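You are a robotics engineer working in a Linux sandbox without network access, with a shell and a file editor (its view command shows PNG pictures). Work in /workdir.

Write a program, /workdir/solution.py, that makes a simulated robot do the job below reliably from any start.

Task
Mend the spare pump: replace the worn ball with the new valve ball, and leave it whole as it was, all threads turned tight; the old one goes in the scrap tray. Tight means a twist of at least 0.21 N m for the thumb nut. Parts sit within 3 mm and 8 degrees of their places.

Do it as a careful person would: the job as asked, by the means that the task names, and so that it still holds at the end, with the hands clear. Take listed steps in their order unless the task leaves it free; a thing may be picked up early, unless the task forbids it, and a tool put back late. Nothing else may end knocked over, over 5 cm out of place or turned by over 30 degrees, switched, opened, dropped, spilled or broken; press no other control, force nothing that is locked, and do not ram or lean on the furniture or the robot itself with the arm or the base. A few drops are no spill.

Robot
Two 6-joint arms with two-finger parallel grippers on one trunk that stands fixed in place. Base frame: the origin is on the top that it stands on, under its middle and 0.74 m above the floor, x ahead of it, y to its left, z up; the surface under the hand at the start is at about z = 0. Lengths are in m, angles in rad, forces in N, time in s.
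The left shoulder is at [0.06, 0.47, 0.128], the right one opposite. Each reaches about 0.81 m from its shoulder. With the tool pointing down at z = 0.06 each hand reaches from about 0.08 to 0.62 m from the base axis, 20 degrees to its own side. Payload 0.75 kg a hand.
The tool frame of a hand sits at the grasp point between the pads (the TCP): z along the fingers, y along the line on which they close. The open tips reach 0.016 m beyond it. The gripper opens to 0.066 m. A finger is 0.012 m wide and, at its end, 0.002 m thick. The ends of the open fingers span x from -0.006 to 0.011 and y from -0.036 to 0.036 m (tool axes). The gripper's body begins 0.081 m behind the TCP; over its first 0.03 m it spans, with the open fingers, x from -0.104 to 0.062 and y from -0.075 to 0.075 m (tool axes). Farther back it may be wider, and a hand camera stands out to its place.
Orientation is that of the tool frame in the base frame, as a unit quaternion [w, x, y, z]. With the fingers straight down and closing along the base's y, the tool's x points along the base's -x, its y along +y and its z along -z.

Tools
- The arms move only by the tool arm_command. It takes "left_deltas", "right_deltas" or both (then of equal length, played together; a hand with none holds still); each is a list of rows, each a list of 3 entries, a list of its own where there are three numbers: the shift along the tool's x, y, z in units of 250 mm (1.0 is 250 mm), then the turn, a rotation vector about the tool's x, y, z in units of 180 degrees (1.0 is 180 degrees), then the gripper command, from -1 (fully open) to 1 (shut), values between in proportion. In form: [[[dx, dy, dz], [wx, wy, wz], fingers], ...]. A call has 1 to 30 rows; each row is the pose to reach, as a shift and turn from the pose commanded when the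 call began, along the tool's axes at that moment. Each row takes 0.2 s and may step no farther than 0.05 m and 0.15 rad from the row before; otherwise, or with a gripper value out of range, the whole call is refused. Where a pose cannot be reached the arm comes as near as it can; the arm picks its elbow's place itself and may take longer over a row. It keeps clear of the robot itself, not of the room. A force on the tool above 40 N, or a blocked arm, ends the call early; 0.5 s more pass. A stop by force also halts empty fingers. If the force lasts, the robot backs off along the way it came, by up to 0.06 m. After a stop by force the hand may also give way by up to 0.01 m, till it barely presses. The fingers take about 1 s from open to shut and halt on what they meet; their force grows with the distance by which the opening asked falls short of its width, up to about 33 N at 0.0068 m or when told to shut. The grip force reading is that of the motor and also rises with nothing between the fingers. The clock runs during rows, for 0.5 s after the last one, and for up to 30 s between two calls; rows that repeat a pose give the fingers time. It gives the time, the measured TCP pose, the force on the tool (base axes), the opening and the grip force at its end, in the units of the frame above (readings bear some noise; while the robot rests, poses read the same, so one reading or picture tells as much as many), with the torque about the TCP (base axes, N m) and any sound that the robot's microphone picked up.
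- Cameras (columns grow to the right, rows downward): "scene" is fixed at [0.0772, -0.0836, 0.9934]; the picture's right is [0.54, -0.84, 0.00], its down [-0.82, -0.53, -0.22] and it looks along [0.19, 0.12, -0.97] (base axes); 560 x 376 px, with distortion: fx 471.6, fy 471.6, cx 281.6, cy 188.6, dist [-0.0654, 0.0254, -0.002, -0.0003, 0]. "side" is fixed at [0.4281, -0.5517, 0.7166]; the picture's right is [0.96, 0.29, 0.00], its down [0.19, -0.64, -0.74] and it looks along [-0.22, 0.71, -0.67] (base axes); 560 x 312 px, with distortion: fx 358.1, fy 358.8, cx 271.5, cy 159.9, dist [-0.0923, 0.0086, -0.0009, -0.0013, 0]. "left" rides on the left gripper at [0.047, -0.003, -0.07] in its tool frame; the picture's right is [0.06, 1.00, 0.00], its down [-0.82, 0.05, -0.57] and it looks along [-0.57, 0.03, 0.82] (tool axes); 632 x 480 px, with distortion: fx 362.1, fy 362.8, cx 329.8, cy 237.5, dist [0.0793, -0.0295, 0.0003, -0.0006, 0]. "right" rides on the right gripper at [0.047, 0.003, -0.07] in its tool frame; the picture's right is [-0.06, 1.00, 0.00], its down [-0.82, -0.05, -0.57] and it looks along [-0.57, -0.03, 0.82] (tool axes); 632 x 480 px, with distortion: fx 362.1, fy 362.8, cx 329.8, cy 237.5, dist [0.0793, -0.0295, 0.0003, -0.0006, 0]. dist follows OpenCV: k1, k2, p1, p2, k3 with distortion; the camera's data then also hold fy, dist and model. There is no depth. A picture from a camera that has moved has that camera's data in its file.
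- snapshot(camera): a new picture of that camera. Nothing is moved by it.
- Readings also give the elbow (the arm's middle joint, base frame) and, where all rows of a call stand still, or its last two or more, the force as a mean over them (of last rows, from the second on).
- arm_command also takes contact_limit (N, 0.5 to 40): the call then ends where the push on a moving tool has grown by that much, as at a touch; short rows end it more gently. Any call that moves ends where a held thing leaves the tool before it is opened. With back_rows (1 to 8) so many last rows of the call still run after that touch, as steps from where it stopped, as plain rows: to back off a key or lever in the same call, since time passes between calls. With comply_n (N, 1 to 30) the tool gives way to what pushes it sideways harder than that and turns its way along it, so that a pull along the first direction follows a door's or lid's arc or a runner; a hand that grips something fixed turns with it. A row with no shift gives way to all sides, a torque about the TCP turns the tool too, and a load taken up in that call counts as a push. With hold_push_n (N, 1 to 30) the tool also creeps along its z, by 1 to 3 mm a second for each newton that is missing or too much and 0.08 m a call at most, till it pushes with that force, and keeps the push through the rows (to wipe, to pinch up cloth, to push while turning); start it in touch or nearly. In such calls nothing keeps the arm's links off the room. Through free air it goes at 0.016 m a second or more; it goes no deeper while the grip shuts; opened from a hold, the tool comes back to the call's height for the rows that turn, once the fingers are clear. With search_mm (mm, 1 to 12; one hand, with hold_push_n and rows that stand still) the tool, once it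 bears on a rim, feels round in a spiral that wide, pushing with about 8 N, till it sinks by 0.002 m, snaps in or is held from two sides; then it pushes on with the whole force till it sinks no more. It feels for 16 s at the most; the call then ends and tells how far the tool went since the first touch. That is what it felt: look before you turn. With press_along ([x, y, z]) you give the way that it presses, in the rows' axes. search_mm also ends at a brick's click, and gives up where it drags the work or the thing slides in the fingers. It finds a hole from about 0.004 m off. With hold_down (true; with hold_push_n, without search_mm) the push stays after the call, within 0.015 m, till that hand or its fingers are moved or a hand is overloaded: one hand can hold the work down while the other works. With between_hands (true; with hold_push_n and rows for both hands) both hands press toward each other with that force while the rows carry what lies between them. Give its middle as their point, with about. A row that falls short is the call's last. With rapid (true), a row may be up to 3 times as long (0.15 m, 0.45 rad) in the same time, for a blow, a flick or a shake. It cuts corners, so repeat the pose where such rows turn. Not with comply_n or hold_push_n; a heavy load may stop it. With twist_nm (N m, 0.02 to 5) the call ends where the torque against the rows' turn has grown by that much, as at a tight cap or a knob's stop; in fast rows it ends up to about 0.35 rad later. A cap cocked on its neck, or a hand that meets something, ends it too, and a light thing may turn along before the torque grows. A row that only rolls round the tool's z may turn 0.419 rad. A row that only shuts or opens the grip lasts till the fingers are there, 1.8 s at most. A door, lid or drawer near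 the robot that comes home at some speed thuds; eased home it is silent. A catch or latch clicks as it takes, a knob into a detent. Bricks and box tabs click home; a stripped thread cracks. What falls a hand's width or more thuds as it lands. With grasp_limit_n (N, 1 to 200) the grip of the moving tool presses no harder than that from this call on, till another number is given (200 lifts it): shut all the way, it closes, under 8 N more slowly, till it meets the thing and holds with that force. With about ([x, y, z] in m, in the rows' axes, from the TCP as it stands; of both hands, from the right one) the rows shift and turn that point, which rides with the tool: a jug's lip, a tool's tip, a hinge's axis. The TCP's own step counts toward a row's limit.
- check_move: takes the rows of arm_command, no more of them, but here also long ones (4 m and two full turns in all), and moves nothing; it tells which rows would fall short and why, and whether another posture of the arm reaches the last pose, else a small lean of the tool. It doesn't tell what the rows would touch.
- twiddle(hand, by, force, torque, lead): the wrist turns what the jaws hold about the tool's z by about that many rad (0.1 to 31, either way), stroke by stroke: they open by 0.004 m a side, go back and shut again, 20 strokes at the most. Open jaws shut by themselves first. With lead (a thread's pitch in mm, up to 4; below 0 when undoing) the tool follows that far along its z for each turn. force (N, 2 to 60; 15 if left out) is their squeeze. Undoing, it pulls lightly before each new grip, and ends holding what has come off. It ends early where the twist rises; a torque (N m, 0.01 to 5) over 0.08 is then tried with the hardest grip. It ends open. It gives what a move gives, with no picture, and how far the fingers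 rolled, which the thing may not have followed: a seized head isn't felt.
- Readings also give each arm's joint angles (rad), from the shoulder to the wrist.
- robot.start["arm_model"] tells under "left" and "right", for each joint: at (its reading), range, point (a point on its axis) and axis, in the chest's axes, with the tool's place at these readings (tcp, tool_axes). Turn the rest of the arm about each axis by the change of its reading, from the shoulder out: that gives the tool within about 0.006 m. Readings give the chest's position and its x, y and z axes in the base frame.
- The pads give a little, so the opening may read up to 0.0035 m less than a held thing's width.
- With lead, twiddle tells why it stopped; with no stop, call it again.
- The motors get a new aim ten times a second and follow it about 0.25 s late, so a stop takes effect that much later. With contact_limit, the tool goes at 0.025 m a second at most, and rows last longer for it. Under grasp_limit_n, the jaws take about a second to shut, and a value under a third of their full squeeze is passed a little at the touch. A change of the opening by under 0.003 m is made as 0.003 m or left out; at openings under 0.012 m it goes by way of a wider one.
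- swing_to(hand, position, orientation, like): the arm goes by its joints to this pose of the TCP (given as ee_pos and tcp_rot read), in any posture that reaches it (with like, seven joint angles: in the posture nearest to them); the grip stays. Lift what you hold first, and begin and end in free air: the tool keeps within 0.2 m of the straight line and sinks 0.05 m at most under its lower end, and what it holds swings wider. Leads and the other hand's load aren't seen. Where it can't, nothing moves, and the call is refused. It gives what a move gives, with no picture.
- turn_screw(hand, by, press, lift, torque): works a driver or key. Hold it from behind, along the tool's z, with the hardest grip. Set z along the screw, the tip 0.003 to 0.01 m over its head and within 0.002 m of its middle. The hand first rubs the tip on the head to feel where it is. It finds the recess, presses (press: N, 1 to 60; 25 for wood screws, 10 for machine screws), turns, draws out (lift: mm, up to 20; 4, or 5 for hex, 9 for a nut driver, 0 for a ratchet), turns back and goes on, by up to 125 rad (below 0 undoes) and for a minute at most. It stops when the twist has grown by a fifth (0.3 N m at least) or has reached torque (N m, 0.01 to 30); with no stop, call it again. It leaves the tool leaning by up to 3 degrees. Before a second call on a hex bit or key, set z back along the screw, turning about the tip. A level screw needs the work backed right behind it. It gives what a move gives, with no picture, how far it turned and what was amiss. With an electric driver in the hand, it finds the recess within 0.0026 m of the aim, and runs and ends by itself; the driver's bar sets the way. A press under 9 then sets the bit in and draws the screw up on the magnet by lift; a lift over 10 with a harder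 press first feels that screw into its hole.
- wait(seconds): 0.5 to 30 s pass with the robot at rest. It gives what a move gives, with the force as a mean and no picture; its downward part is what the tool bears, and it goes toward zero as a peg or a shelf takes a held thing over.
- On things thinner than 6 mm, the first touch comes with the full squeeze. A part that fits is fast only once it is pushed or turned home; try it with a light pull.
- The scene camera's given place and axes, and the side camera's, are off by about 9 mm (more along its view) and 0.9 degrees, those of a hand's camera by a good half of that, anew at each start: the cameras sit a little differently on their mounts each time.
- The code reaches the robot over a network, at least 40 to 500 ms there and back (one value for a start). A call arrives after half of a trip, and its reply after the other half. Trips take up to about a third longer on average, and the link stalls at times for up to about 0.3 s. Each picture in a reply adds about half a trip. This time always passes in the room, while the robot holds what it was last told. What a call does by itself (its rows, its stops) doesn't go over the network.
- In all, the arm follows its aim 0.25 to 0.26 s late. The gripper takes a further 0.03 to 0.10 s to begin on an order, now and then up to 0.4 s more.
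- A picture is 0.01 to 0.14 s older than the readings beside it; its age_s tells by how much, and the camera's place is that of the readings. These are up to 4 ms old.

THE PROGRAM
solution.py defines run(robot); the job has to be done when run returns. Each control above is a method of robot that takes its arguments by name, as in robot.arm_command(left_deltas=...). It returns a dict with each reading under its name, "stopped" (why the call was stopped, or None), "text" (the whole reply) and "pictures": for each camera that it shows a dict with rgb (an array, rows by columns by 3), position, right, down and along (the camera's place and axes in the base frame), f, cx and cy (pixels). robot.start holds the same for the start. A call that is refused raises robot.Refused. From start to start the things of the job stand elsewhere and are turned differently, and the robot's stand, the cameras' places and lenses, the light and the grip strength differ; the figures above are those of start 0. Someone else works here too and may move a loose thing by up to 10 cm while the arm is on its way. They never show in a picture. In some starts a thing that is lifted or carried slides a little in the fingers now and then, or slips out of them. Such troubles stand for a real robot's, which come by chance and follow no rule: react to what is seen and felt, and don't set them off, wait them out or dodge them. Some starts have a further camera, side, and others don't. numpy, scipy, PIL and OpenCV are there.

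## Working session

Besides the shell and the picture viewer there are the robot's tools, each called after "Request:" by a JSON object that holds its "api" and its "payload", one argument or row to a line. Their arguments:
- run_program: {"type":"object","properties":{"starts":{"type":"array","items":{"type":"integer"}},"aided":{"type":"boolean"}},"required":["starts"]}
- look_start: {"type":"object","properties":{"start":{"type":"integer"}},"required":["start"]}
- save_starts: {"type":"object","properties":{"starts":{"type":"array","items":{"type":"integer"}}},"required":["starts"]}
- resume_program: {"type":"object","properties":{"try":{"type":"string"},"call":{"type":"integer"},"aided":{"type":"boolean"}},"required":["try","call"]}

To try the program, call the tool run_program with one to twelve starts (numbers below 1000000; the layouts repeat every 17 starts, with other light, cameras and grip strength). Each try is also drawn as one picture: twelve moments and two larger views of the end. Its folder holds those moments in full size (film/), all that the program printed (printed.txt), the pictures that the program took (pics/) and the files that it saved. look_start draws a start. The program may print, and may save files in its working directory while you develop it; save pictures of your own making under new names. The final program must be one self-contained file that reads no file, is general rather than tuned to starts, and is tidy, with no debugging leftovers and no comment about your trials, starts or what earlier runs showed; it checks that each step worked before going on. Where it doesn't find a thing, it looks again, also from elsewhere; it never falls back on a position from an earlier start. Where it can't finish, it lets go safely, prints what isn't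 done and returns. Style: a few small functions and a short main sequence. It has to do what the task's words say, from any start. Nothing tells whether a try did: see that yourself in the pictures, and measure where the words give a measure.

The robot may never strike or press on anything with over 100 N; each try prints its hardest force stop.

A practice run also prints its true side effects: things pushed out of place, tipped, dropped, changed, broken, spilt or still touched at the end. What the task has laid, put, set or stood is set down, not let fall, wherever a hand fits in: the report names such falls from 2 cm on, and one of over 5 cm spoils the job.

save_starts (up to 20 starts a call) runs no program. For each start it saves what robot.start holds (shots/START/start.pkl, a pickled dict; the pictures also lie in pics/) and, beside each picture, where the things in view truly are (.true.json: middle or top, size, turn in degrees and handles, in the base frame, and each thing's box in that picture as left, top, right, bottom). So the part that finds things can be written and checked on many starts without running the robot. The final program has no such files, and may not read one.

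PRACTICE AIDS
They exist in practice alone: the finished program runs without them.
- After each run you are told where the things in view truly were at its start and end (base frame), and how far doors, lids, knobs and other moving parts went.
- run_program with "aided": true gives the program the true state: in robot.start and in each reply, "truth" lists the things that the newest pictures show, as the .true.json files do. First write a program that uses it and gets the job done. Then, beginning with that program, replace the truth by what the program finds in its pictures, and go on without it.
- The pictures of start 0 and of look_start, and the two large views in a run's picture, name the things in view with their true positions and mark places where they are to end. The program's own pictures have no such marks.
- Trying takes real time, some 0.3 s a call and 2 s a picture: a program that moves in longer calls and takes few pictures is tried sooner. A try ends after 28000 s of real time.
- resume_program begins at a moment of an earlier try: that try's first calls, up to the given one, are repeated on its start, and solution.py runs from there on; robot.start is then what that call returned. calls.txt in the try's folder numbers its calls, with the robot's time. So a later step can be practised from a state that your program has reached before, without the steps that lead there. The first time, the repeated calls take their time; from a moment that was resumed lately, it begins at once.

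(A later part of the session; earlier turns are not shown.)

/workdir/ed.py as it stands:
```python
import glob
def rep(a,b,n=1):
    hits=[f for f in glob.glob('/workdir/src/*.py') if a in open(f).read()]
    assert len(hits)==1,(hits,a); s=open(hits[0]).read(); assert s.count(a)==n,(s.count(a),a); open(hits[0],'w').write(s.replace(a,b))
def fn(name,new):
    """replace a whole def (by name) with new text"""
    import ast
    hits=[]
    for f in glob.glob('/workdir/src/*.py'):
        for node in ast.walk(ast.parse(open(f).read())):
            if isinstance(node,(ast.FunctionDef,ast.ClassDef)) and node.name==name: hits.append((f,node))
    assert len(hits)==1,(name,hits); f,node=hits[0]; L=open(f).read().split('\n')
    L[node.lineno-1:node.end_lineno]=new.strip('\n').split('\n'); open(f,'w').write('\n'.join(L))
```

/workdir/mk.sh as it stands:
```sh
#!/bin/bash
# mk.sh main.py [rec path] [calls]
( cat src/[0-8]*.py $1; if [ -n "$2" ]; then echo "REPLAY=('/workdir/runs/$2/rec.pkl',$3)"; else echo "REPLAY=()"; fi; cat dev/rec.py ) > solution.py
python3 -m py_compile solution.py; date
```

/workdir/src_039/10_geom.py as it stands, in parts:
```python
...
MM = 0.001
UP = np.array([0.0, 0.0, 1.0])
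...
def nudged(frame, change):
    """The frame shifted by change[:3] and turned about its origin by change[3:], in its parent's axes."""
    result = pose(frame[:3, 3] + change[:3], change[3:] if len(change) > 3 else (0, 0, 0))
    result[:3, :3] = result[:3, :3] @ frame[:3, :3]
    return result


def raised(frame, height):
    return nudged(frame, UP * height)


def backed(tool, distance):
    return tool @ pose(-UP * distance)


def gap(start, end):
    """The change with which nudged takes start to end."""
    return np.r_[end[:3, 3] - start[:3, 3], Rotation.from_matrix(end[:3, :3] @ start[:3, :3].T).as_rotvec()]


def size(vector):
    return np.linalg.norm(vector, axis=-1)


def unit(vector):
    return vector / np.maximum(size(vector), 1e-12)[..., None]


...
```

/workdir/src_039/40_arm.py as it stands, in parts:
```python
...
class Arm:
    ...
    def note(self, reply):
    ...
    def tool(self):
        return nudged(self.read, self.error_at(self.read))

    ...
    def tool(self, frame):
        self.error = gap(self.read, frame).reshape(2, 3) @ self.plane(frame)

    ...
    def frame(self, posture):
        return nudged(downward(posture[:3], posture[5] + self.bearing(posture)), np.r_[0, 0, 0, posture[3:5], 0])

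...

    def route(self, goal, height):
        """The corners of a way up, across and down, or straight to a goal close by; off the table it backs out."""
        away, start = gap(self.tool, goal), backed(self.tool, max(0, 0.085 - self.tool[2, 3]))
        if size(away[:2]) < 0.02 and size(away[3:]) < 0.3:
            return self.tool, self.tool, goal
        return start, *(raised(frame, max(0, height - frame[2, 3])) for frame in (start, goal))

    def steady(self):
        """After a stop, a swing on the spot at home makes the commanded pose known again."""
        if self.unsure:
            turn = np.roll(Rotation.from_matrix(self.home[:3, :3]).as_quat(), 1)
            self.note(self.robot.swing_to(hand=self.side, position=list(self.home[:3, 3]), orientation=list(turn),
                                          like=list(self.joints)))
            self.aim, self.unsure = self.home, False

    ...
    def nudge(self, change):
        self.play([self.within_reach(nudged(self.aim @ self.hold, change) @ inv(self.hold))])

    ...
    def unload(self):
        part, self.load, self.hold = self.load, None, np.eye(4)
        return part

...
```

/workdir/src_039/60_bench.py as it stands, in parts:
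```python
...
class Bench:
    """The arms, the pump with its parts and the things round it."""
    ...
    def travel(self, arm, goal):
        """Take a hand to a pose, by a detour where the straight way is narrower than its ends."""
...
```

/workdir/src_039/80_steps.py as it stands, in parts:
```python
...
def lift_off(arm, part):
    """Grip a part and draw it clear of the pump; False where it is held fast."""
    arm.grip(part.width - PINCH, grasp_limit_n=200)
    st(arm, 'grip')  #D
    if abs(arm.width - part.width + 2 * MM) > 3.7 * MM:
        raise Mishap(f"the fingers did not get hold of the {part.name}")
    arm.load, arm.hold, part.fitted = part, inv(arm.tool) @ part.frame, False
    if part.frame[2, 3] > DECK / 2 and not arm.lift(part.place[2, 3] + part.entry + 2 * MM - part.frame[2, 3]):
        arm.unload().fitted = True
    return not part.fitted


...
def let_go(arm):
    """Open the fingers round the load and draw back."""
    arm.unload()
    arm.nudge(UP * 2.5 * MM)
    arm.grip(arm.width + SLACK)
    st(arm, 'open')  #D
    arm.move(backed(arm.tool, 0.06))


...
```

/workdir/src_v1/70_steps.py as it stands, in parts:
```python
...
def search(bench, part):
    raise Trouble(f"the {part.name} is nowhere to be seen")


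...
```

```bash
cd /workdir && cat runs/040_start118/printed.txt; grep -v ' fit ' runs/040_start118/log.txt | tail -50 | cut -c1-420
```

```text
Mishap: the new ball slipped out of the fingers.
Mishap: the cage slipped out of the fingers.
Mishap: the right arm was stopped: out of reach.
Mishap: the right arm was stopped: out of reach.
Mishap: the right arm was stopped: out of reach.
Mishap: the right arm was stopped: out of reach.
Mishap: the right arm was stopped: out of reach.
Mishap: the right arm was stopped: out of reach.
Mishap: the cage is not where it was put.
Stopped: a step failed again and again. Not done: cage in the new ball; put on the other cage; put on the manifold; screw on the left nut; screw on the right nut; screw on the left nut.
wall 1041 cpu 66 13:52:10
#329 576.7 spot cage [-173.4 -150.5   18.7] tilt [-1.  57.3] yaw 91.0 true [-177. -135.   17.] 90
#329 576.7 settle -0.4,-3.0,-15.5 -0.1,0.1,0.6 r z62.4 lag -0,-0,1 f 1,0,2 tq -0.02 w 48.1
#330 578.6 settle -0.2,-1.0,-3.0 0.2,-0.0,0.2 r z49.9 lag -0,0,1 f -0,0,1 tq -0.05 w 48.1
#330 578.6 settle -0.1,-3.6,-14.7 0.2,-0.0,0.2 r z49.9 lag -0,0,1 f -0,0,1 tq -0.05 w 48.1
#331 579.7 settle -0.2,-0.5,-3.7 0.2,-0.0,0.1 r z38.9 lag 0,0,1 f 0,1,2 tq -0.03 w 48.1
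#331 579.7 settle -0.2,-2.2,-11.5 0.2,-0.0,0.1 r z38.9 lag 0,0,1 f 0,1,2 tq -0.03 w 48.1
#332 580.8 settle 0.1,-0.8,-1.6 0.2,0.0,-0.2 r z29.0 lag -0,0,1 f 0,1,2 tq 0.0 w 48.1
#333 581.9 settle 0.2,0.1,-0.3 0.2,0.0,-0.2 r z27.7 lag -0,0,1 f -0,1,2 tq -0.01 w 48.1
#334 581.9 flip 0.77 0.0
#334 581.9 spot cage [-173.6 -150.7   18.2] tilt [-1.3 57.3] yaw 91.3 true [-177. -135.   17.] 90
#335 584.8 grip r z26.0 lag -0,-0,-1 f -0,2,6 tq -0.04 w 31.3
#336 584.8 hold -0.5,-0.2,0.6 0.0,-0.1,-0.0 [-0.978   0.0017 -0.2085  0.0192 -0.0001  0.0131]
#336 584.8 free cage [('right', array([ 0.45, -0.48]), 0, np.float64(-0.001))]
#336 584.8 plan cage right 3.8 [35. -9. 75.]
#336 584.8 carry cage [0.026 0.23  0.068]
#337 587.1 arm_command ["right hand out of reach, approached as far as the arm can: row 2 (row 2: the arm would meet the robot's body; short by 0.005 m and 0.0 rad)"]
#337 587.1 MISHAP the right arm was stopped: out of reach
#337 587.1 carry cage [0.063 0.23  0.27 ]
#338 588.6 arm_command ["right hand out of reach, approached as far as the arm can: row 1 (row 1: the arm would meet the robot's body; short by 0.022 m and 0.0 rad)"]
#338 588.6 MISHAP the right arm was stopped: out of reach
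#338 588.6 carry cage [0.065 0.23  0.27 ]
#339 590.1 arm_command ["right hand out of reach, approached as far as the arm can: row 1 (row 1: the arm would meet the robot's body; short by 0.02 m and 0.0 rad)"]
#339 590.1 MISHAP the right arm was stopped: out of reach
#339 590.1 carry cage [0.066 0.23  0.27 ]
#340 591.5 arm_command ["right hand out of reach, approached as far as the arm can: row 1 (row 1: the arm would meet the robot's body; short by 0.02 m and 0.0 rad)"]
#340 591.5 MISHAP the right arm was stopped: out of reach
#340 591.5 carry cage [0.066 0.23  0.27 ]
#341 592.9 arm_command ["right hand out of reach, approached as far as the arm can: row 1 (row 1: the arm would meet the robot's body; short by 0.02 m and 0.0 rad)"]
#341 592.9 MISHAP the right arm was stopped: out of reach
#341 592.9 carry cage [0.066 0.23  0.27 ]
#342 594.3 arm_command ["right hand out of reach, approached as far as the arm can: row 1 (row 1: the arm would meet the robot's body; short by 0.019 m and 0.0 rad)"]
#342 594.3 MISHAP the right arm was stopped: out of reach
#342 594.3 carry cage [0.067 0.23  0.27 ]
#346 601.8 hold -0.0,0.1,0.1 -0.0,0.1,0.1 [-0.9785  0.0001 -0.2064  0.0191 -0.0001  0.0131]
#346 601.8 free cage [('right', array([ 0.45, -0.48]), 0, np.float64(-0.001))]
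#346 601.8 plan cage right 6.1 [ 31.  18. 120.]
#346 601.8 carry cage [0.268 0.135 0.068]
#349 611.9 hold -0.0,0.0,-0.1 0.0,-0.2,-0.2 [-0.9777  0.0032 -0.2102  0.0191 -0.      0.0131]
#349 611.9 settle 0.0,0.6,-23.6 0.1,-0.2,-0.2 r z68.6 lag -0,-0,0 f 1,0,0 tq 0.05 w 31.3
#350 613.6 settle -0.0,0.9,-4.7 0.3,-0.2,-0.1 r z49.7 lag 0,-1,0 f 1,-1,1 tq 0.03 w 31.3
#351 614.6 lower 0.8,-0.1,-37.9 -0.1,-0.1,-0.2 r z46.0 lag -1,-1,-0 f 1,-1,2 tq 0.02 w 31.3
#352 615.7 lower 0.7,-0.2,-34.6 -0.1,-0.2,-0.1 r z42.7 lag -1,-1,-1 f 0,0,1 tq 0.04 w 31.3
#353 616.8 lower -0.8,-0.1,-31.0 -0.1,0.0,0.0 r z39.1 lag -0,-1,-1 f 2,-1,2 tq 0.05 w 31.3
#354 617.9 lower -0.1,-0.3,-29.1 -0.0,0.1,0.2 r z37.1 lag -0,-0,-0 f 1,-1,2 tq 0.08 w 31.3
#355 618.9 lower 0.1,-0.3,-25.7 -0.1,-0.0,0.2 r z33.8 lag -0,-0,-0 f 0,1,2 tq 0.07 w 31.3
#356 620.0 lower -0.1,-0.2,-25.2 -0.1,-0.0,0.2 r z33.3 lag -0,-0,2 f -1,-1,8 tq 0.08 w 31.3
#358 622.3 open r z32.3 lag -1,0,-1 f 1,-1,2 tq 0.04 w 45.1
#360 623.5 recognised cage 0.5
#360 623.5 spot cage NOT SEEN
#360 623.5 MISHAP the cage is not where it was put
```

```bash
cd /workdir && cat src/[0-8]*.py > /tmp/cur.py && diff /tmp/cur.py runs/040_start118/solution.py | grep -v '^>' | head; diff /tmp/cur.py runs/040_start118/solution.py | sed -n 78,130p; sed -n 334,340p runs/040_start118/calls.txt | cut -c1-200; cat src/10_geom.py
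```

```text
1558a1559,1717
>         undone = "; ".join(f"{step.__name__.replace('_', ' ')} the {part.name}" for step, part in steps)
>         print(f"Stopped: {trouble}. Not done: {undone}.")
>     clear_hands(bench)
> 
> 
> DROP = dict(p=0.4, rng=np.random.default_rng(), left=None, seen=set(), step=None, who=None)
> _send, _persist = Arm.send, persist
> def persist(bench, step, part):
>     DROP['left'] = None
>     if DROP['rng'].random() < DROP['p'] and (DROP['who'] is None or any(w in part.name for w in DROP['who'])):
>         DROP['left'] = int(DROP['rng'].integers(4, 18) if part.fitted else DROP['rng'].integers(1, 9))
>     return _persist(bench, step, part)
> def send(self, changes, **options):
>     if self.load and DROP['left'] is not None and not options:
>         if DROP['left'] < len(changes) and (len(changes) > 1 or self.load.frame[2, 3] > self.load.place[2, 3] + 0.014):
>             j = max(0, DROP['left']); DROP['left'] = None
>             ch = (list(changes) + [changes[-1]] * 3)[:j + 3]
>             rows = [[list(c[:3] / 0.25), list(c[3:] / np.pi), 1 - 2 * (self.opening if k < j - 1 else self.load.width + .005) / WIDE] for k, c in enumerate(ch)]
>             self.note(self.robot.arm_command(**{self.side + "_deltas": rows}))
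>             say('DROP', self.load.name, (self.aim @ pose(ch[j][:3]) @ self.hold)[:3, 3].round(3))
>             self.aim = self.aim @ pose(ch[-1][:3], ch[-1][3:])
>             return _send(self, [np.zeros(6)])
>         DROP['left'] -= len(changes)
>     _send(self, changes, **options)
> Arm.send = send
> DROP.update(p=0.7, who=['ball', 'cage', 'manifold'])
> REPLAY=()
> 
> 
> import pickle, os, time, traceback, zlib
> np.set_printoptions(precision=4, suppress=True, linewidth=200)
> def v(x,n=1): return ','.join(f'{a:.{n}f}' for a in x)
> def g6(d): return f"{v(d[:3]*1000)} {v(np.degrees(d[3:]))}"
> class Rec:
>     def __init__(s, robot, replay=None, upto=0):
>         s.robot=robot; s.Refused=getattr(robot,'Refused',KeyError); s.n=0; s.t=0; s.old=[]; s.upto=upto
>         if replay:
>             f=open(replay,'rb')
>             while True:
>                 try: s.old.append(pickle.load(f))
>                 except EOFError: break
>         s.start=s.old[0] if s.old else robot.start
>         s.f=open('rec.pkl' if robot else os.devnull,'wb'); pickle.dump(s.start,s.f); s.truth=s.start.get('truth')
>     def __getattr__(s,name):
>         def call(**kw):
>             s.n+=1
>             if s.n<=s.upto:
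>                 n0,kw0,r=s.old[s.n]
>                 assert n0==name,(s.n,n0,name)
>             else:
>                 try: r=getattr(s.robot,name)(**kw)
>                 except s.Refused as e:
>                     s.n-=1; print('REFUSED',name,e); raise
334 582.3 s snapshot
335 584.8 s arm_command
336 585.2 s snapshot
337 587.1 s arm_command
338 588.6 s arm_command
339 590.1 s arm_command
340 591.5 s arm_command
import contextlib
import copy
import itertools

import cv2
import numpy as np
from scipy.spatial.transform import Rotation

MM = 0.001
UP = np.array([0.0, 0.0, 1.0])


class Trouble(Exception):
    """The job cannot go on."""


class Mishap(Trouble):
    """A step did not work out and may be tried again."""


# ---------------------------------------------------------------- poses

def pose(place=(0, 0, 0), turn=(0, 0, 0)):
    """A 4 x 4 pose from a place and a rotation vector."""
    frame = np.eye(4)
    frame[:3, :3] = cv2.Rodrigues(np.array(turn, float))[0]
    frame[:3, 3] = place
    return frame


def inv(frame):
    return np.linalg.inv(frame)


def apply(frame, points):
    return np.asarray(points) @ frame[:3, :3].T + frame[:3, 3]


def nudged(frame, change):
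    """The frame shifted by change[:3] and turned about its origin by change[3:], in its parent's axes."""
    result = pose(frame[:3, 3] + change[:3], change[3:] if len(change) > 3 else (0, 0, 0))
    result[:3, :3] = result[:3, :3] @ frame[:3, :3]
    return result


def raised(frame, height):
    return nudged(frame, UP * height)


def backed(tool, distance):
    return tool @ pose(-UP * distance)


def gap(start, end):
    """The change with which nudged takes start to end."""
    return np.r_[end[:3, 3] - start[:3, 3], Rotation.from_matrix(end[:3, :3] @ start[:3, :3].T).as_rotvec()]


def size(vector):
    return np.linalg.norm(vector, axis=-1)


def unit(vector):
    return vector / np.maximum(size(vector), 1e-12)[..., None]


def heading(frame):
    return np.arctan2(-frame[0, 1], frame[1, 1])


def angle(one, other):
    return np.arctan2(size(np.cross(one, other)), np.dot(one, other))


def downward(place, yaw=0.0):
    """The tool pose with the fingers straight down; at yaw 0 they close along y."""
    return pose(place, (0, 0, yaw)) @ pose(turn=(0, np.pi, 0))
```

```bash
cd /workdir && python3 - <<'P'
from ed import *
rep('''    arm.unload()
    arm.nudge(UP * 2.5 * MM)
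''','''    arm.unload()
    arm.nudge(UP * max(2.5, arm.force[2] / 3) * MM)
''')
rep('''"""Open the fingers round the load and draw back."""''','''"""Ease the push on the load, open the fingers round it and draw back."""''')
fn('route','''
    def route(self, goal, height):
        """The corners of a way up, across and down, or straight to a goal close by.

        Off the table the hand backs out or, where the robot's body has barred that, sets out toward home.
        """
        away, depth = gap(self.tool, goal), max(0, 0.085 - self.tool[2, 3])
        if size(away[:2]) < 0.02 and size(away[3:]) < 0.3:
            return self.tool, self.tool, goal
        start = backed(self.tool, depth)
        if depth and self.stopped == "out of reach":
            start = nudged(self.tool, 0.05 * unit(gap(self.tool, self.home)[:3]))
        return start, *(raised(frame, max(0, height - frame[2, 3])) for frame in (start, goal))
''')
P
grep -h " open " runs/039*/log.txt | wc -l
# force read just before each let_go in the last full run
for f in runs/039*/log.txt; do grep -v ' fit ' $f | grep -B1 " open " | grep -o " f [-0-9,]* " ; done | awk -F, '{print $3}' | sort -n | uniq -c | tr '\n' ';'
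cat > dev/e8.py <<'P'


def run(robot):
    bench = Bench(robot)
    for arm in bench.arms:
        arm.note(robot.robot.start); arm.aim = arm.read
    arm = bench.arms[1]
    arm.opening = 0.024
    print(arm.stopped, arm.tool[:3, 3])
    for _ in range(3):
        try:
            bench.travel(arm, arm.home)
            print('home', arm.tool[:3, 3], arm.width); break
        except Mishap as m:
            print(m, arm.tool[:3, 3])
P
./mk.sh dev/e8.py 040_start118 0
```

```text
122
      1 -2 ;     15 -1 ;     16 -0 ;     24 0 ;     32 1 ;     28 2 ;      1 3 ;      1 4 ;      1 5 ;      1 6 ;      6 7 ;      9 8 ;     11 9 ;     15 10 ;     10 11 ;     13 12 ;     17 13 ;      7 14 ;      9 15 ;      6 16 ;      1 17 ;      3 18 ;      1 19 ;      6 20 ;      1 22 ;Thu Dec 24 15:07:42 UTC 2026
```

```bash
cd /workdir && python3 - <<'P'
import glob,pickle,numpy as np,re
rows=[]
for f in sorted(glob.glob('runs/039*/log.txt')):
    L=[l for l in open(f) if ' fit ' not in l]
    for i,l in enumerate(L):
        if ' open ' in l:
            p=L[i-1]
            m=re.search(r'z([-\d.]+) lag ([-\d,]+) f ([-\d,]+)',p); n=re.search(r'z([-\d.]+) lag ([-\d,]+) f ([-\d,]+)',l)
            if m: rows.append((float(m[3].split(',')[2]),float(m[2].split(',')[2]),float(n[1])-float(m[1]),float(n[3].split(',')[2])))
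r=np.array(rows)
for lo,hi in((0,9),(9,12),(12,15),(15,18),(18,25)):
    s=r[(r[:,0]>=lo)&(r[:,0]<hi)]; print(lo,hi,len(s),'lag',s[:,1].mean().round(1),s[:,1].min(),s[:,1].max(),'dz after open',s[:,2].mean().round(1),s[:,2].min().round(1),s[:,2].max().round(1))
P
grep -v ' fit ' runs/041_start121/log.txt | grep -n -B8 -A4 "51\.\|force" | cut -c1-260 | grep -A3 -B8 "stopped\|force" | head -40
```

```text
0 9 14 lag -2.5 -14.0 4.0 dz after open -0.3 -2.7 0.2
9 12 35 lag -0.4 -10.0 4.0 dz after open -0.2 -1.9 0.3
12 15 37 lag 1.3 -3.0 5.0 dz after open -0.7 -4.0 0.3
15 18 16 lag 2.3 -0.0 5.0 dz after open -0.4 -3.4 0.3
18 25 11 lag 2.7 2.0 4.0 dz after open -0.7 -3.7 0.2
869-#748 1237.5 settle -0.4,-0.8,-0.1 -0.0,0.1,-0.2 l z30.8 lag -1,-0,1 f -0,0,1 tq 0.08 w 26.0
870-#749 1238.4 lower -0.8,-0.1,-34.6 -0.0,0.1,-0.1 l z28.3 lag -0,-0,2 f 0,-0,1 tq 0.03 w 26.0
871-#750 1239.3 lower -0.7,0.6,-31.5 0.1,0.1,-0.0 l z25.2 lag 0,-1,2 f 1,-0,1 tq 0.07 w 26.0
872-#751 1240.3 lower -0.2,0.3,-28.2 0.0,0.1,0.1 l z21.9 lag 0,-1,1 f 0,-1,2 tq 0.05 w 26.0
873-#752 1241.3 lower 0.5,-0.0,-25.2 0.0,0.1,0.1 l z18.9 lag -0,-1,1 f 1,1,1 tq 0.02 w 26.0
874-#753 1242.2 lower 0.5,0.6,-21.4 0.0,0.1,0.1 l z15.1 lag -1,-2,1 f 0,-0,2 tq 0.05 w 26.0
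875-#754 1243.1 lower -0.6,0.4,-20.6 0.1,0.3,0.2 l z14.3 lag -0,-2,3 f -3,-1,8 tq 0.06 w 26.0
876-#755 1244.0 lower -1.2,0.4,-20.5 -0.0,0.4,0.6 l z14.2 lag 1,-2,6 f -8,-1,17 tq 0.08 w 26.0
877:#757 1246.0 arm_command ['stops so far: 1, the hardest at 51 N', 'stopped in row 1 (left hand): the force on the tool passed its limit at 51 N (the readings are from after the stop); the commanded pose is now the measured one']
878-#757 1246.0 open l z14.6 lag 0,0,0 f 0,-2,5 tq 0.06 w 33.6
879-#758 1247.1 arm_command ['stops so far: 1, the hardest at 51 N']
880-#759 1247.1 recognised left nut 0.8360455232867554
```

Request:
{"api": "resume_program", "payload": {
  "try": "040_start118",
  "call": 337,
  "aided": true
}}

```text
start 118: the program ran to its end; ended at 594 s after 2 calls; force stops 0; side effects: pump cage1 is still touched; picture: runs/042_start118/film.png
truly, at the start (base frame, m): valve ball middle [0.267, -0.15, 0.011], turned -164.0 degrees; manifold middle [0.185, -0.04, 0.122], turned -90.0 degrees; thumb nut middle [0.185, 0.07, 0.11], turned -90.0 degrees; thumb nut middle [0.185, -0.15, 0.11], turned -90.0 degrees; pump scrap top [0.214, 0.192, 0.004], turned -21.0 degrees; leaflet middle [0.487, -0.096, 0.133], turned -94.0 degrees; sealed lacquer tin middle [0.555, 0.49, 0.039], turned -45.0 degrees; ball rest middle [0.265, -0.29, 0.006], turned -90.0 degrees; sealed spares carton middle [0.545, 0.325, 0.015], turned -84.0 degrees; sealed spares carton middle [0.545, -0.405, 0.015], turned -94.0 degrees; scrap tray middle [0.214, 0.192, 0.015], turned -21.0 degrees
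truly, at the end (base frame, m): valve ball middle [0.185, 0.005, 0.108], turned -90.0 degrees; ball cage middle [0.185, 0.005, 0.111], turned -90.0 degrees; valve seat middle [0.184, -0.086, 0.092], turned -89.0 degrees; valve ball middle [0.184, -0.086, 0.108], turned 130.0 degrees; ball cage middle [0.282, -0.42, 0.257], turned 101.0 degrees; manifold middle [0.326, -0.47, 0.034], turned -136.0 degrees; thumb nut middle [0.065, 0.205, 0.012], turned -119.0 degrees; thumb nut middle [0.03, -0.21, 0.012], turned -66.0 degrees; worn ball middle [0.213, 0.195, 0.015], turned 52.0 degrees; pump scrap top [0.214, 0.192, 0.004], turned -21.0 degrees; ball rest middle [0.265, -0.29, 0.006], turned -90.0 degrees; scrap tray middle [0.214, 0.192, 0.015], turned -21.0 degrees; sealed spares carton middle [0.545, -0.405, 0.015], turned -94.0 degrees; sealed lacquer tin middle [0.555, 0.49, 0.039], turned -45.0 degrees; sealed spares carton middle [0.545, 0.325, 0.015], turned -84.0 degrees; painted swatch middle [0.565, -0.56, 0.009], turned -120.0 degrees
out of reach [ 0.013  -0.1595  0.0599]
home [ 0.2874 -0.4241  0.2654] 0.0313
wall 11 cpu 1 15:22:25
```

```bash
cd /workdir && python3 - <<'P'
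from ed import *
rep('max(2.5, arm.force[2] / 3)','max(2.5, arm.force[2] / 4)')
P
./mk.sh dev/m1.py; OMP_NUM_THREADS=1 timeout 500 python3 mock2.py 030_start220 | tail -3 | cut -c1-200; ./final.sh; rm -rf src_043; cp -r src src_043; cp solution.py final_043.py
```

```text
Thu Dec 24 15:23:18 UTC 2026
030_start220 The pump is mended.
wall 29 cpu 30 15:23:48
right 5.8 [ 0. -0. 1.];right 3.6 [ -0. 0. -80.];right 3.6 [ -0. -0. -80.];right 5.7 [ 0. -0. 1.];YAW -0.0;YAW -0.0;right 5.8 [ 0. -0. 1.];
unused globals []
unused methods []
unused attrs set()
1623 lines; longest functions [(20, 'recognise'), (21, 'hover'), (21, 'line_up'), (21, 'locate'), (22, 'free_place'), (29, 'fit_edges')]
```

```bash
cd /workdir && cmp solution.py final_043.py && echo same && grep -c '#D' solution.py; grep -n "#" solution.py | grep -v -- '-----' | cut -c1-150; tail -16 solution.py
```

```text
same
0
163:DECK, PLATE, COLLAR = 88 * MM, 10 * MM, 8 * MM  # heights of the pump's body, the manifold's plate and a seat
164:STUD_Y, SEAT_Y = 110 * MM, 45 * MM  # from the pump's middle
165:THREAD, PITCH = 8 * MM, 1.25 * MM  # a nut's whole travel, and its travel for each turn
167:TIGHT = 0.21  # N m
193:BORDER = 35  # pixels of padding round an edge map
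420:    bonus = 0.13 if shape is BALL else 0  # anything round behind a ball is easily taken for it
463:WIDE = 0.066  # the gripper's full opening
464:WRIST, LINKS = 0.2, 0.606  # from the TCP to the wrist; upper arm and forearm together
465:STRETCH, JUT = 0.596, 0.022  # limits: from shoulder to wrist; the elbow out to the side
466:BEND, ROLL = 2.14, 2.9  # limits of the wrist's angles
467:CRUISE, SAG = 0.225, 0.015  # the height at which a hand travels; how far it stays below its aim after rising
808:PAD = 9 * MM  # how far beyond the TCP a part is gripped
809:SLACK, PINCH = 14 * MM, 10 * MM  # the opening asked for, over and under a part's width
810:DEAR, BLOCKED = 30, 220  # the costs of a poor and of an impossible choice
            (put_on, bench.new_ball), (cage_in, bench.new_ball), (put_on, other_cage), (put_on, bench.manifold),
            (screw_on, left_nut), (screw_on, right_nut), (screw_on, left_nut)]


def run(robot):
    bench = Bench(robot)
    steps = plan(bench)
    try:
        while steps:
            persist(bench, *steps[0])
            steps.pop(0)
        print("The pump is mended.")
    except (Trouble, robot.Refused) as trouble:
        undone = "; ".join(f"{step.__name__.replace('_', ' ')} the {part.name}" for step, part in steps)
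        print(f"Stopped: {trouble}. Not done: {undone}.")
    clear_hands(bench)
```

Request:
{"api": "run_program", "payload": {
  "starts": [266,267,268,269,270,271,272,273,274,275,276,277]
}}

```text
start 266: the program ran to its end; ended at 796 s after 616 calls; force stops 0; side effects: none; picture: runs/043_start266/film.png
truly, at the start (base frame, m): valve ball middle [0.175, -0.164, 0.011], turned -114.0 degrees; manifold middle [0.285, -0.04, 0.122], turned -90.0 degrees; thumb nut middle [0.285, 0.07, 0.11], turned -90.0 degrees; thumb nut middle [0.285, -0.15, 0.11], turned -90.0 degrees; pump scrap top [0.322, 0.16, 0.004], turned -2.0 degrees; scrap tray middle [0.322, 0.16, 0.015], turned -2.0 degrees; ball rest middle [0.365, -0.29, 0.006], turned -90.0 degrees; leaflet middle [0.566, -0.03, 0.133], turned -71.0 degrees
truly, at the end (base frame, m): valve ball middle [0.285, -0.085, 0.108], turned -130.0 degrees; manifold middle [0.284, -0.039, 0.122], turned -90.0 degrees; thumb nut middle [0.285, 0.07, 0.11], turned -154.0 degrees; thumb nut middle [0.285, -0.15, 0.11], turned -108.0 degrees; worn ball middle [0.317, 0.148, 0.015], turned -155.0 degrees; pump scrap top [0.322, 0.159, 0.004], turned -2.0 degrees; ball rest middle [0.365, -0.29, 0.006], turned -90.0 degrees; scrap tray middle [0.322, 0.159, 0.015], turned -2.0 degrees; sealed spares carton middle [0.645, -0.405, 0.015], turned -94.0 degrees; sealed lacquer tin middle [0.655, 0.49, 0.039], turned -45.0 degrees
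The pump is mended.

start 267: the program ran to its end; ended at 774 s after 603 calls; force stops 0; side effects: none; picture: runs/043_start267/film.png
truly, at the start (base frame, m): valve ball middle [0.29, -0.055, 0.011], turned 47.0 degrees; manifold middle [0.185, -0.04, 0.122], turned -90.0 degrees; thumb nut middle [0.185, 0.07, 0.11], turned -90.0 degrees; thumb nut middle [0.185, -0.15, 0.11], turned -90.0 degrees; pump scrap top [0.299, 0.252, 0.004], turned -81.0 degrees; leaflet middle [0.472, -0.097, 0.133], turned -96.0 degrees; ball rest middle [0.265, -0.29, 0.006], turned -90.0 degrees; scrap tray middle [0.299, 0.252, 0.015], turned -81.0 degrees; sealed spares carton middle [0.545, -0.405, 0.015], turned -94.0 degrees
truly, at the end (base frame, m): valve ball middle [0.185, -0.085, 0.108], turned -26.0 degrees; manifold middle [0.186, -0.04, 0.122], turned -90.0 degrees; thumb nut middle [0.185, 0.07, 0.11], turned -110.0 degrees; thumb nut middle [0.185, -0.15, 0.11], turned -120.0 degrees; worn ball middle [0.301, 0.252, 0.015], turned -5.0 degrees; pump scrap top [0.299, 0.252, 0.004], turned -81.0 degrees; ball rest middle [0.265, -0.29, 0.006], turned -90.0 degrees; scrap tray middle [0.299, 0.252, 0.015], turned -81.0 degrees; sealed lacquer tin middle [0.555, 0.49, 0.039], turned -45.0 degrees; sealed spares carton middle [0.545, -0.405, 0.015], turned -94.0 degrees; sealed spares carton middle [0.545, 0.325, 0.015], turned -84.0 degrees; painted swatch middle [0.565, -0.56, 0.009], turned -120.0 degrees; leaflet middle [0.472, -0.097, 0.133], turned -96.0 degrees
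The pump is mended.

start 268: the program ran to its end; ended at 895 s after 593 calls; force stops 0; side effects: none; picture: runs/043_start268/film.png
truly, at the start (base frame, m): valve ball middle [0.09, -0.025, 0.011], turned 23.0 degrees; manifold middle [0.235, 0.06, 0.122], turned -90.0 degrees; thumb nut middle [0.235, 0.17, 0.11], turned -90.0 degrees; thumb nut middle [0.235, -0.05, 0.11], turned -90.0 degrees; pump scrap top [0.304, 0.279, 0.004], turned 7.0 degrees; scrap tray middle [0.304, 0.279, 0.015], turned 7.0 degrees; leaflet middle [0.503, 0.088, 0.133], turned -85.0 degrees; ball rest middle [0.315, -0.19, 0.006], turned -90.0 degrees; painted swatch middle [0.615, -0.46, 0.009], turned -120.0 degrees
truly, at the end (base frame, m): valve ball middle [0.234, 0.015, 0.108], turned 159.0 degrees; manifold middle [0.234, 0.06, 0.122], turned -90.0 degrees; thumb nut middle [0.235, 0.17, 0.11], turned -159.0 degrees; thumb nut middle [0.235, -0.05, 0.11], turned -104.0 degrees; worn ball middle [0.221, 0.315, 0.015], turned 49.0 degrees; pump scrap top [0.219, 0.309, 0.004], turned -10.0 degrees; scrap tray middle [0.219, 0.309, 0.015], turned -10.0 degrees; ball rest middle [0.315, -0.19, 0.006], turned -90.0 degrees; sealed spares carton middle [0.595, 0.425, 0.015], turned -84.0 degrees; sealed spares carton middle [0.595, -0.305, 0.015], turned -94.0 degrees; painted swatch middle [0.615, -0.46, 0.009], turned -120.0 degrees; sealed lacquer tin middle [0.605, 0.59, 0.039], turned -45.0 degrees; leaflet middle [0.511, 0.087, 0.133], turned -87.0 degrees
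Mishap: the manifold slipped out of the fingers.
The pump is mended.

start 269: the program ran to its end; ended at 816 s after 609 calls; force stops 0; side effects: none; picture: runs/043_start269/film.png
truly, at the start (base frame, m): valve ball middle [0.298, -0.095, 0.011], turned 169.0 degrees; manifold middle [0.185, -0.04, 0.122], turned -90.0 degrees; thumb nut middle [0.185, 0.07, 0.11], turned -90.0 degrees; thumb nut middle [0.185, -0.15, 0.11], turned -90.0 degrees; pump scrap top [0.166, 0.222, 0.004], turned 177.0 degrees; leaflet middle [0.495, -0.078, 0.133], turned -93.0 degrees; ball rest middle [0.265, -0.29, 0.006], turned -90.0 degrees; scrap tray middle [0.166, 0.222, 0.015], turned 177.0 degrees; sealed spares carton middle [0.545, -0.405, 0.015], turned -94.0 degrees
truly, at the end (base frame, m): manifold middle [0.185, -0.039, 0.122], turned -90.0 degrees; thumb nut middle [0.185, 0.07, 0.11], turned -139.0 degrees; thumb nut middle [0.185, -0.15, 0.11], turned -116.0 degrees; worn ball middle [0.172, 0.224, 0.015], turned -108.0 degrees; pump scrap top [0.166, 0.221, 0.004], turned 177.0 degrees; ball rest middle [0.265, -0.29, 0.006], turned -90.0 degrees; scrap tray middle [0.166, 0.221, 0.015], turned 177.0 degrees; sealed spares carton middle [0.545, -0.405, 0.015], turned -94.0 degrees; sealed lacquer tin middle [0.555, 0.49, 0.039], turned -45.0 degrees; sealed spares carton middle [0.545, 0.325, 0.015], turned -84.0 degrees; painted swatch middle [0.565, -0.56, 0.009], turned -120.0 degrees; leaflet middle [0.495, -0.078, 0.133], turned -93.0 degrees
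The pump is mended.

start 270: the program ran to its end; ended at 762 s after 586 calls; force stops 0; side effects: none; picture: runs/043_start270/film.png
truly, at the start (base frame, m): valve ball middle [0.274, 0.118, 0.011], turned 132.0 degrees; manifold middle [0.135, 0.01, 0.122], turned -90.0 degrees; thumb nut middle [0.135, 0.12, 0.11], turned -90.0 degrees; thumb nut middle [0.135, -0.1, 0.11], turned -90.0 degrees; pump scrap top [0.084, 0.193, 0.004], turned -158.0 degrees; sealed spares carton middle [0.495, 0.375, 0.015], turned -84.0 degrees; sealed lacquer tin middle [0.505, 0.54, 0.039], turned -45.0 degrees; sealed spares carton middle [0.495, -0.355, 0.015], turned -94.0 degrees; painted swatch middle [0.515, -0.51, 0.009], turned -120.0 degrees; ball rest middle [0.215, -0.24, 0.006], turned -90.0 degrees; leaflet middle [0.412, -0.002, 0.133], turned -80.0 degrees; scrap tray middle [0.084, 0.193, 0.015], turned -158.0 degrees; sealed lacquer tin middle [0.505, -0.74, 0.039], turned -113.0 degrees
truly, at the end (base frame, m): valve ball middle [0.136, -0.035, 0.108], turned -20.0 degrees; manifold middle [0.135, 0.011, 0.122], turned -91.0 degrees; thumb nut middle [0.135, 0.12, 0.11], turned -132.0 degrees; thumb nut middle [0.135, -0.1, 0.11], turned 74.0 degrees; worn ball middle [0.087, 0.193, 0.015], turned 139.0 degrees; pump scrap top [0.084, 0.193, 0.004], turned -158.0 degrees; ball rest middle [0.215, -0.24, 0.006], turned -90.0 degrees; sealed spares carton middle [0.495, 0.375, 0.015], turned -84.0 degrees; sealed spares carton middle [0.495, -0.355, 0.015], turned -94.0 degrees; sealed lacquer tin middle [0.505, 0.54, 0.039], turned -45.0 degrees; painted swatch middle [0.515, -0.51, 0.009], turned -120.0 degrees; scrap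 tray middle [0.084, 0.193, 0.015], turned -158.0 degrees
The pump is mended.

start 271: the program ran to its end; ended at 815 s after 621 calls; force stops 0; side effects: none; picture: runs/043_start271/film.png
truly, at the start (base frame, m): valve ball middle [0.267, -0.15, 0.011], turned -164.0 degrees; manifold middle [0.185, -0.04, 0.122], turned -90.0 degrees; thumb nut middle [0.185, 0.07, 0.11], turned -90.0 degrees; thumb nut middle [0.185, -0.15, 0.11], turned -90.0 degrees; pump scrap top [0.214, 0.192, 0.004], turned -21.0 degrees; ball rest middle [0.265, -0.29, 0.006], turned -90.0 degrees; leaflet middle [0.487, -0.096, 0.133], turned -94.0 degrees; scrap tray middle [0.214, 0.192, 0.015], turned -21.0 degrees; sealed spares carton middle [0.545, -0.405, 0.015], turned -94.0 degrees
truly, at the end (base frame, m): valve ball middle [0.184, -0.084, 0.108], turned 110.0 degrees; manifold middle [0.186, -0.039, 0.122], turned -90.0 degrees; thumb nut middle [0.185, 0.07, 0.11], turned -113.0 degrees; thumb nut middle [0.185, -0.15, 0.11], turned -117.0 degrees; worn ball middle [0.211, 0.194, 0.015], turned 53.0 degrees; pump scrap top [0.214, 0.192, 0.004], turned -21.0 degrees; ball rest middle [0.265, -0.29, 0.006], turned -90.0 degrees; scrap tray middle [0.214, 0.192, 0.015], turned -21.0 degrees; sealed lacquer tin middle [0.555, 0.49, 0.039], turned -45.0 degrees; sealed spares carton middle [0.545, -0.405, 0.015], turned -94.0 degrees; sealed spares carton middle [0.545, 0.325, 0.015], turned -84.0 degrees; painted swatch middle [0.565, -0.56, 0.009], turned -120.0 degrees; leaflet middle [0.487, -0.096, 0.133], turned -94.0 degrees
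The pump is mended.

start 272: the program ran to its end; ended at 886 s after 569 calls; force stops 0; side effects: none; picture: runs/043_start272/film.png
truly, at the start (base frame, m): valve ball middle [0.373, 0.061, 0.011], turned 163.0 degrees; manifold middle [0.285, 0.01, 0.122], turned -90.0 degrees; thumb nut middle [0.285, 0.12, 0.11], turned -90.0 degrees; thumb nut middle [0.285, -0.1, 0.11], turned -90.0 degrees; pump scrap top [0.26, 0.187, 0.004], turned -161.0 degrees; scrap tray middle [0.26, 0.187, 0.015], turned -161.0 degrees; ball rest middle [0.365, -0.24, 0.006], turned -90.0 degrees; leaflet middle [0.586, 0.027, 0.133], turned -83.0 degrees
truly, at the end (base frame, m): valve ball middle [0.285, -0.034, 0.108], turned -86.0 degrees; manifold middle [0.284, 0.011, 0.122], turned -90.0 degrees; thumb nut middle [0.285, 0.12, 0.11], turned -164.0 degrees; thumb nut middle [0.285, -0.1, 0.11], turned -107.0 degrees; worn ball middle [0.266, 0.185, 0.015], turned -102.0 degrees; pump scrap top [0.259, 0.186, 0.004], turned -160.0 degrees; ball rest middle [0.365, -0.24, 0.006], turned -90.0 degrees; scrap tray middle [0.259, 0.186, 0.015], turned -160.0 degrees; sealed spares carton middle [0.645, -0.355, 0.015], turned -94.0 degrees; sealed spares carton middle [0.645, 0.375, 0.015], turned -84.0 degrees
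The pump is mended.

start 273: the program ran to its end; ended at 899 s after 625 calls; force stops 0; side effects: none; picture: runs/043_start273/film.png
truly, at the start (base frame, m): valve ball middle [0.384, -0.111, 0.011], turned 86.0 degrees; manifold middle [0.285, -0.04, 0.122], turned -90.0 degrees; thumb nut middle [0.285, 0.07, 0.11], turned -90.0 degrees; thumb nut middle [0.285, -0.15, 0.11], turned -90.0 degrees; pump scrap top [0.372, 0.185, 0.004], turned -109.0 degrees; scrap tray middle [0.372, 0.185, 0.015], turned -109.0 degrees; ball rest middle [0.365, -0.29, 0.006], turned -90.0 degrees; leaflet middle [0.595, -0.002, 0.133], turned -83.0 degrees
truly, at the end (base frame, m): valve ball middle [0.285, -0.085, 0.108], turned 11.0 degrees; manifold middle [0.285, -0.04, 0.122], turned -90.0 degrees; thumb nut middle [0.285, 0.07, 0.11], turned -143.0 degrees; thumb nut middle [0.285, -0.15, 0.11], turned -137.0 degrees; worn ball middle [0.374, 0.197, 0.015], turned 21.0 degrees; pump scrap top [0.37, 0.195, 0.004], turned -109.0 degrees; ball rest middle [0.365, -0.29, 0.006], turned -90.0 degrees; scrap tray middle [0.37, 0.195, 0.015], turned -109.0 degrees; sealed spares carton middle [0.645, -0.405, 0.015], turned -94.0 degrees; sealed lacquer tin middle [0.655, 0.49, 0.039], turned -45.0 degrees
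The pump is mended.

start 274: the program ran to its end; ended at 802 s after 598 calls; force stops 0; side effects: none; picture: runs/043_start274/film.png
truly, at the start (base frame, m): valve ball middle [0.379, 0.056, 0.011], turned -167.0 degrees; manifold middle [0.285, -0.04, 0.122], turned -90.0 degrees; thumb nut middle [0.285, 0.07, 0.11], turned -90.0 degrees; thumb nut middle [0.285, -0.15, 0.11], turned -90.0 degrees; pump scrap top [0.321, 0.213, 0.004], turned 69.0 degrees; scrap tray middle [0.321, 0.213, 0.015], turned 69.0 degrees; leaflet middle [0.551, -0.064, 0.133], turned -97.0 degrees; ball rest middle [0.365, -0.29, 0.006], turned -90.0 degrees
truly, at the end (base frame, m): manifold middle [0.284, -0.041, 0.122], turned -90.0 degrees; thumb nut middle [0.285, 0.07, 0.11], turned 158.0 degrees; thumb nut middle [0.285, -0.15, 0.11], turned -108.0 degrees; worn ball middle [0.316, 0.215, 0.015], turned 108.0 degrees; pump scrap top [0.322, 0.213, 0.004], turned 69.0 degrees; ball rest middle [0.365, -0.29, 0.006], turned -90.0 degrees; scrap tray middle [0.322, 0.213, 0.015], turned 69.0 degrees; sealed spares carton middle [0.645, -0.405, 0.015], turned -94.0 degrees; sealed lacquer tin middle [0.655, 0.49, 0.039], turned -45.0 degrees
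The pump is mended.

start 275: the program ran to its end; ended at 876 s after 614 calls; force stops 0; side effects: none; picture: runs/043_start275/film.png
truly, at the start (base frame, m): valve ball middle [0.195, -0.158, 0.011], turned -2.0 degrees; manifold middle [0.285, -0.04, 0.122], turned -90.0 degrees; thumb nut middle [0.285, 0.07, 0.11], turned -90.0 degrees; thumb nut middle [0.285, -0.15, 0.11], turned -90.0 degrees; pump scrap top [0.32, 0.238, 0.004], turned -71.0 degrees; scrap tray middle [0.32, 0.238, 0.015], turned -71.0 degrees; ball rest middle [0.365, -0.29, 0.006], turned -90.0 degrees; leaflet middle [0.603, -0.008, 0.133], turned -86.0 degrees
truly, at the end (base frame, m): valve ball middle [0.285, -0.085, 0.108], turned 47.0 degrees; manifold middle [0.286, -0.04, 0.122], turned -90.0 degrees; thumb nut middle [0.285, 0.07, 0.11], turned -140.0 degrees; thumb nut middle [0.285, -0.15, 0.11], turned -114.0 degrees; worn ball middle [0.323, 0.238, 0.015], turned 144.0 degrees; pump scrap top [0.32, 0.238, 0.004], turned -71.0 degrees; ball rest middle [0.365, -0.29, 0.006], turned -90.0 degrees; scrap tray middle [0.32, 0.238, 0.015], turned -71.0 degrees; sealed spares carton middle [0.645, -0.405, 0.015], turned -94.0 degrees; sealed lacquer tin middle [0.655, 0.49, 0.039], turned -45.0 degrees
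The pump is mended.

start 276: the program ran to its end; ended at 809 s after 595 calls; force stops 0; side effects: none; picture: runs/043_start276/film.png
truly, at the start (base frame, m): valve ball middle [0.393, 0.041, 0.011], turned 95.0 degrees; manifold middle [0.235, 0.01, 0.122], turned -90.0 degrees; thumb nut middle [0.235, 0.12, 0.11], turned -90.0 degrees; thumb nut middle [0.235, -0.1, 0.11], turned -90.0 degrees; pump scrap top [0.293, 0.223, 0.004], turned -62.0 degrees; scrap tray middle [0.293, 0.223, 0.015], turned -62.0 degrees; leaflet middle [0.536, 0.063, 0.133], turned -90.0 degrees; ball rest middle [0.315, -0.24, 0.006], turned -90.0 degrees
truly, at the end (base frame, m): valve ball middle [0.235, -0.035, 0.108], turned 108.0 degrees; manifold middle [0.236, 0.01, 0.122], turned -90.0 degrees; thumb nut middle [0.235, 0.12, 0.11], turned -65.0 degrees; thumb nut middle [0.235, -0.1, 0.11], turned -119.0 degrees; worn ball middle [0.292, 0.226, 0.015], turned 15.0 degrees; pump scrap top [0.294, 0.223, 0.004], turned -62.0 degrees; ball rest middle [0.315, -0.24, 0.006], turned -90.0 degrees; scrap tray middle [0.294, 0.223, 0.015], turned -62.0 degrees; sealed spares carton middle [0.595, 0.375, 0.015], turned -84.0 degrees; sealed spares carton middle [0.595, -0.355, 0.015], turned -94.0 degrees; sealed lacquer tin middle [0.605, 0.54, 0.039], turned -45.0 degrees; painted swatch middle [0.615, -0.51, 0.009], turned -120.0 degrees
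The pump is mended.

start 277: the program ran to its end; ended at 723 s after 597 calls; force stops 0; side effects: none; picture: runs/043_start277/film.png
truly, at the start (base frame, m): valve ball middle [0.137, -0.198, 0.011], turned -30.0 degrees; manifold middle [0.185, 0.06, 0.122], turned -90.0 degrees; thumb nut middle [0.185, 0.17, 0.11], turned -90.0 degrees; thumb nut middle [0.185, -0.05, 0.11], turned -90.0 degrees; pump scrap top [0.313, 0.113, 0.004], turned 19.0 degrees; scrap tray middle [0.313, 0.113, 0.015], turned 19.0 degrees; leaflet middle [0.517, 0.08, 0.133], turned -94.0 degrees; ball rest middle [0.265, -0.19, 0.006], turned -90.0 degrees; sealed spares carton middle [0.545, -0.305, 0.015], turned -94.0 degrees
truly, at the end (base frame, m): valve ball middle [0.185, 0.015, 0.108], turned 47.0 degrees; manifold middle [0.185, 0.061, 0.122], turned -90.0 degrees; thumb nut middle [0.185, 0.17, 0.11], turned -126.0 degrees; thumb nut middle [0.185, -0.05, 0.11], turned -113.0 degrees; worn ball middle [0.312, 0.116, 0.015], turned -102.0 degrees; pump scrap top [0.314, 0.113, 0.004], turned 19.0 degrees; ball rest middle [0.265, -0.19, 0.006], turned -90.0 degrees; sealed spares carton middle [0.545, 0.425, 0.015], turned -84.0 degrees; sealed spares carton middle [0.545, -0.305, 0.015], turned -94.0 degrees; painted swatch middle [0.565, -0.46, 0.009], turned -120.0 degrees; sealed lacquer tin middle [0.555, 0.59, 0.039], turned -45.0 degrees; scrap tray middle [0.314, 0.113, 0.015], turned 19.0 degrees; sealed lacquer tin middle [0.555, -0.69, 0.039], turned -113.0 degrees
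The pump is mended.
```

```bash
cd /workdir && cat t60.py; python3 t60.py 043; ls runs/043_start268/pics | grep -i scene | grep png; cat runs/043_start268/printed.txt; ls runs/043_start268/film
```

```text
import sys,glob,cv2,numpy as np,os,re
# montage of the hand pictures with the most green near the middle, late in the run
run=sys.argv[1]
ims=[]
for d in sorted(glob.glob(f'runs/{run}_start*')):
    best=None
    for f in sorted(glob.glob(d+'/pics/*.png')):
        if 'scene' in f or 'side' in f: continue
        im=cv2.imread(f); c=im[120:330,200:440].astype(int)
        g=((c[...,1]>c[...,2]*1.6)&(c[...,1]>c[...,0]*1.2)&(c[...,1]>25)).sum()
        if g>300: best=(f,im)
    im=cv2.resize(best[1],(316,240)); cv2.putText(im,d[-3:]+' '+os.path.basename(best[0]),(4,16),0,0.5,(0,255,255),1); ims.append(im)
while len(ims)%4: ims.append(ims[0]*0)
cv2.imwrite('view/a.jpg',np.vstack([np.hstack(ims[i:i+4]) for i in range(0,len(ims),4)]))
000_scene.png
008_scene.png
013_scene.png
097_scene.png
175_scene.png
199_scene.png
231_scene.png
269_scene.png
270_scene.png
Mishap: the manifold slipped out of the fingers.
The pump is mended.
00_0s.png
01_27s.png
02_80s.png
03_122s.png
04_171s.png
05_236s.png
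06_343s.png
07_449s.png
08_555s.png
09_655s.png
10_806s.png
11_895s.png
```

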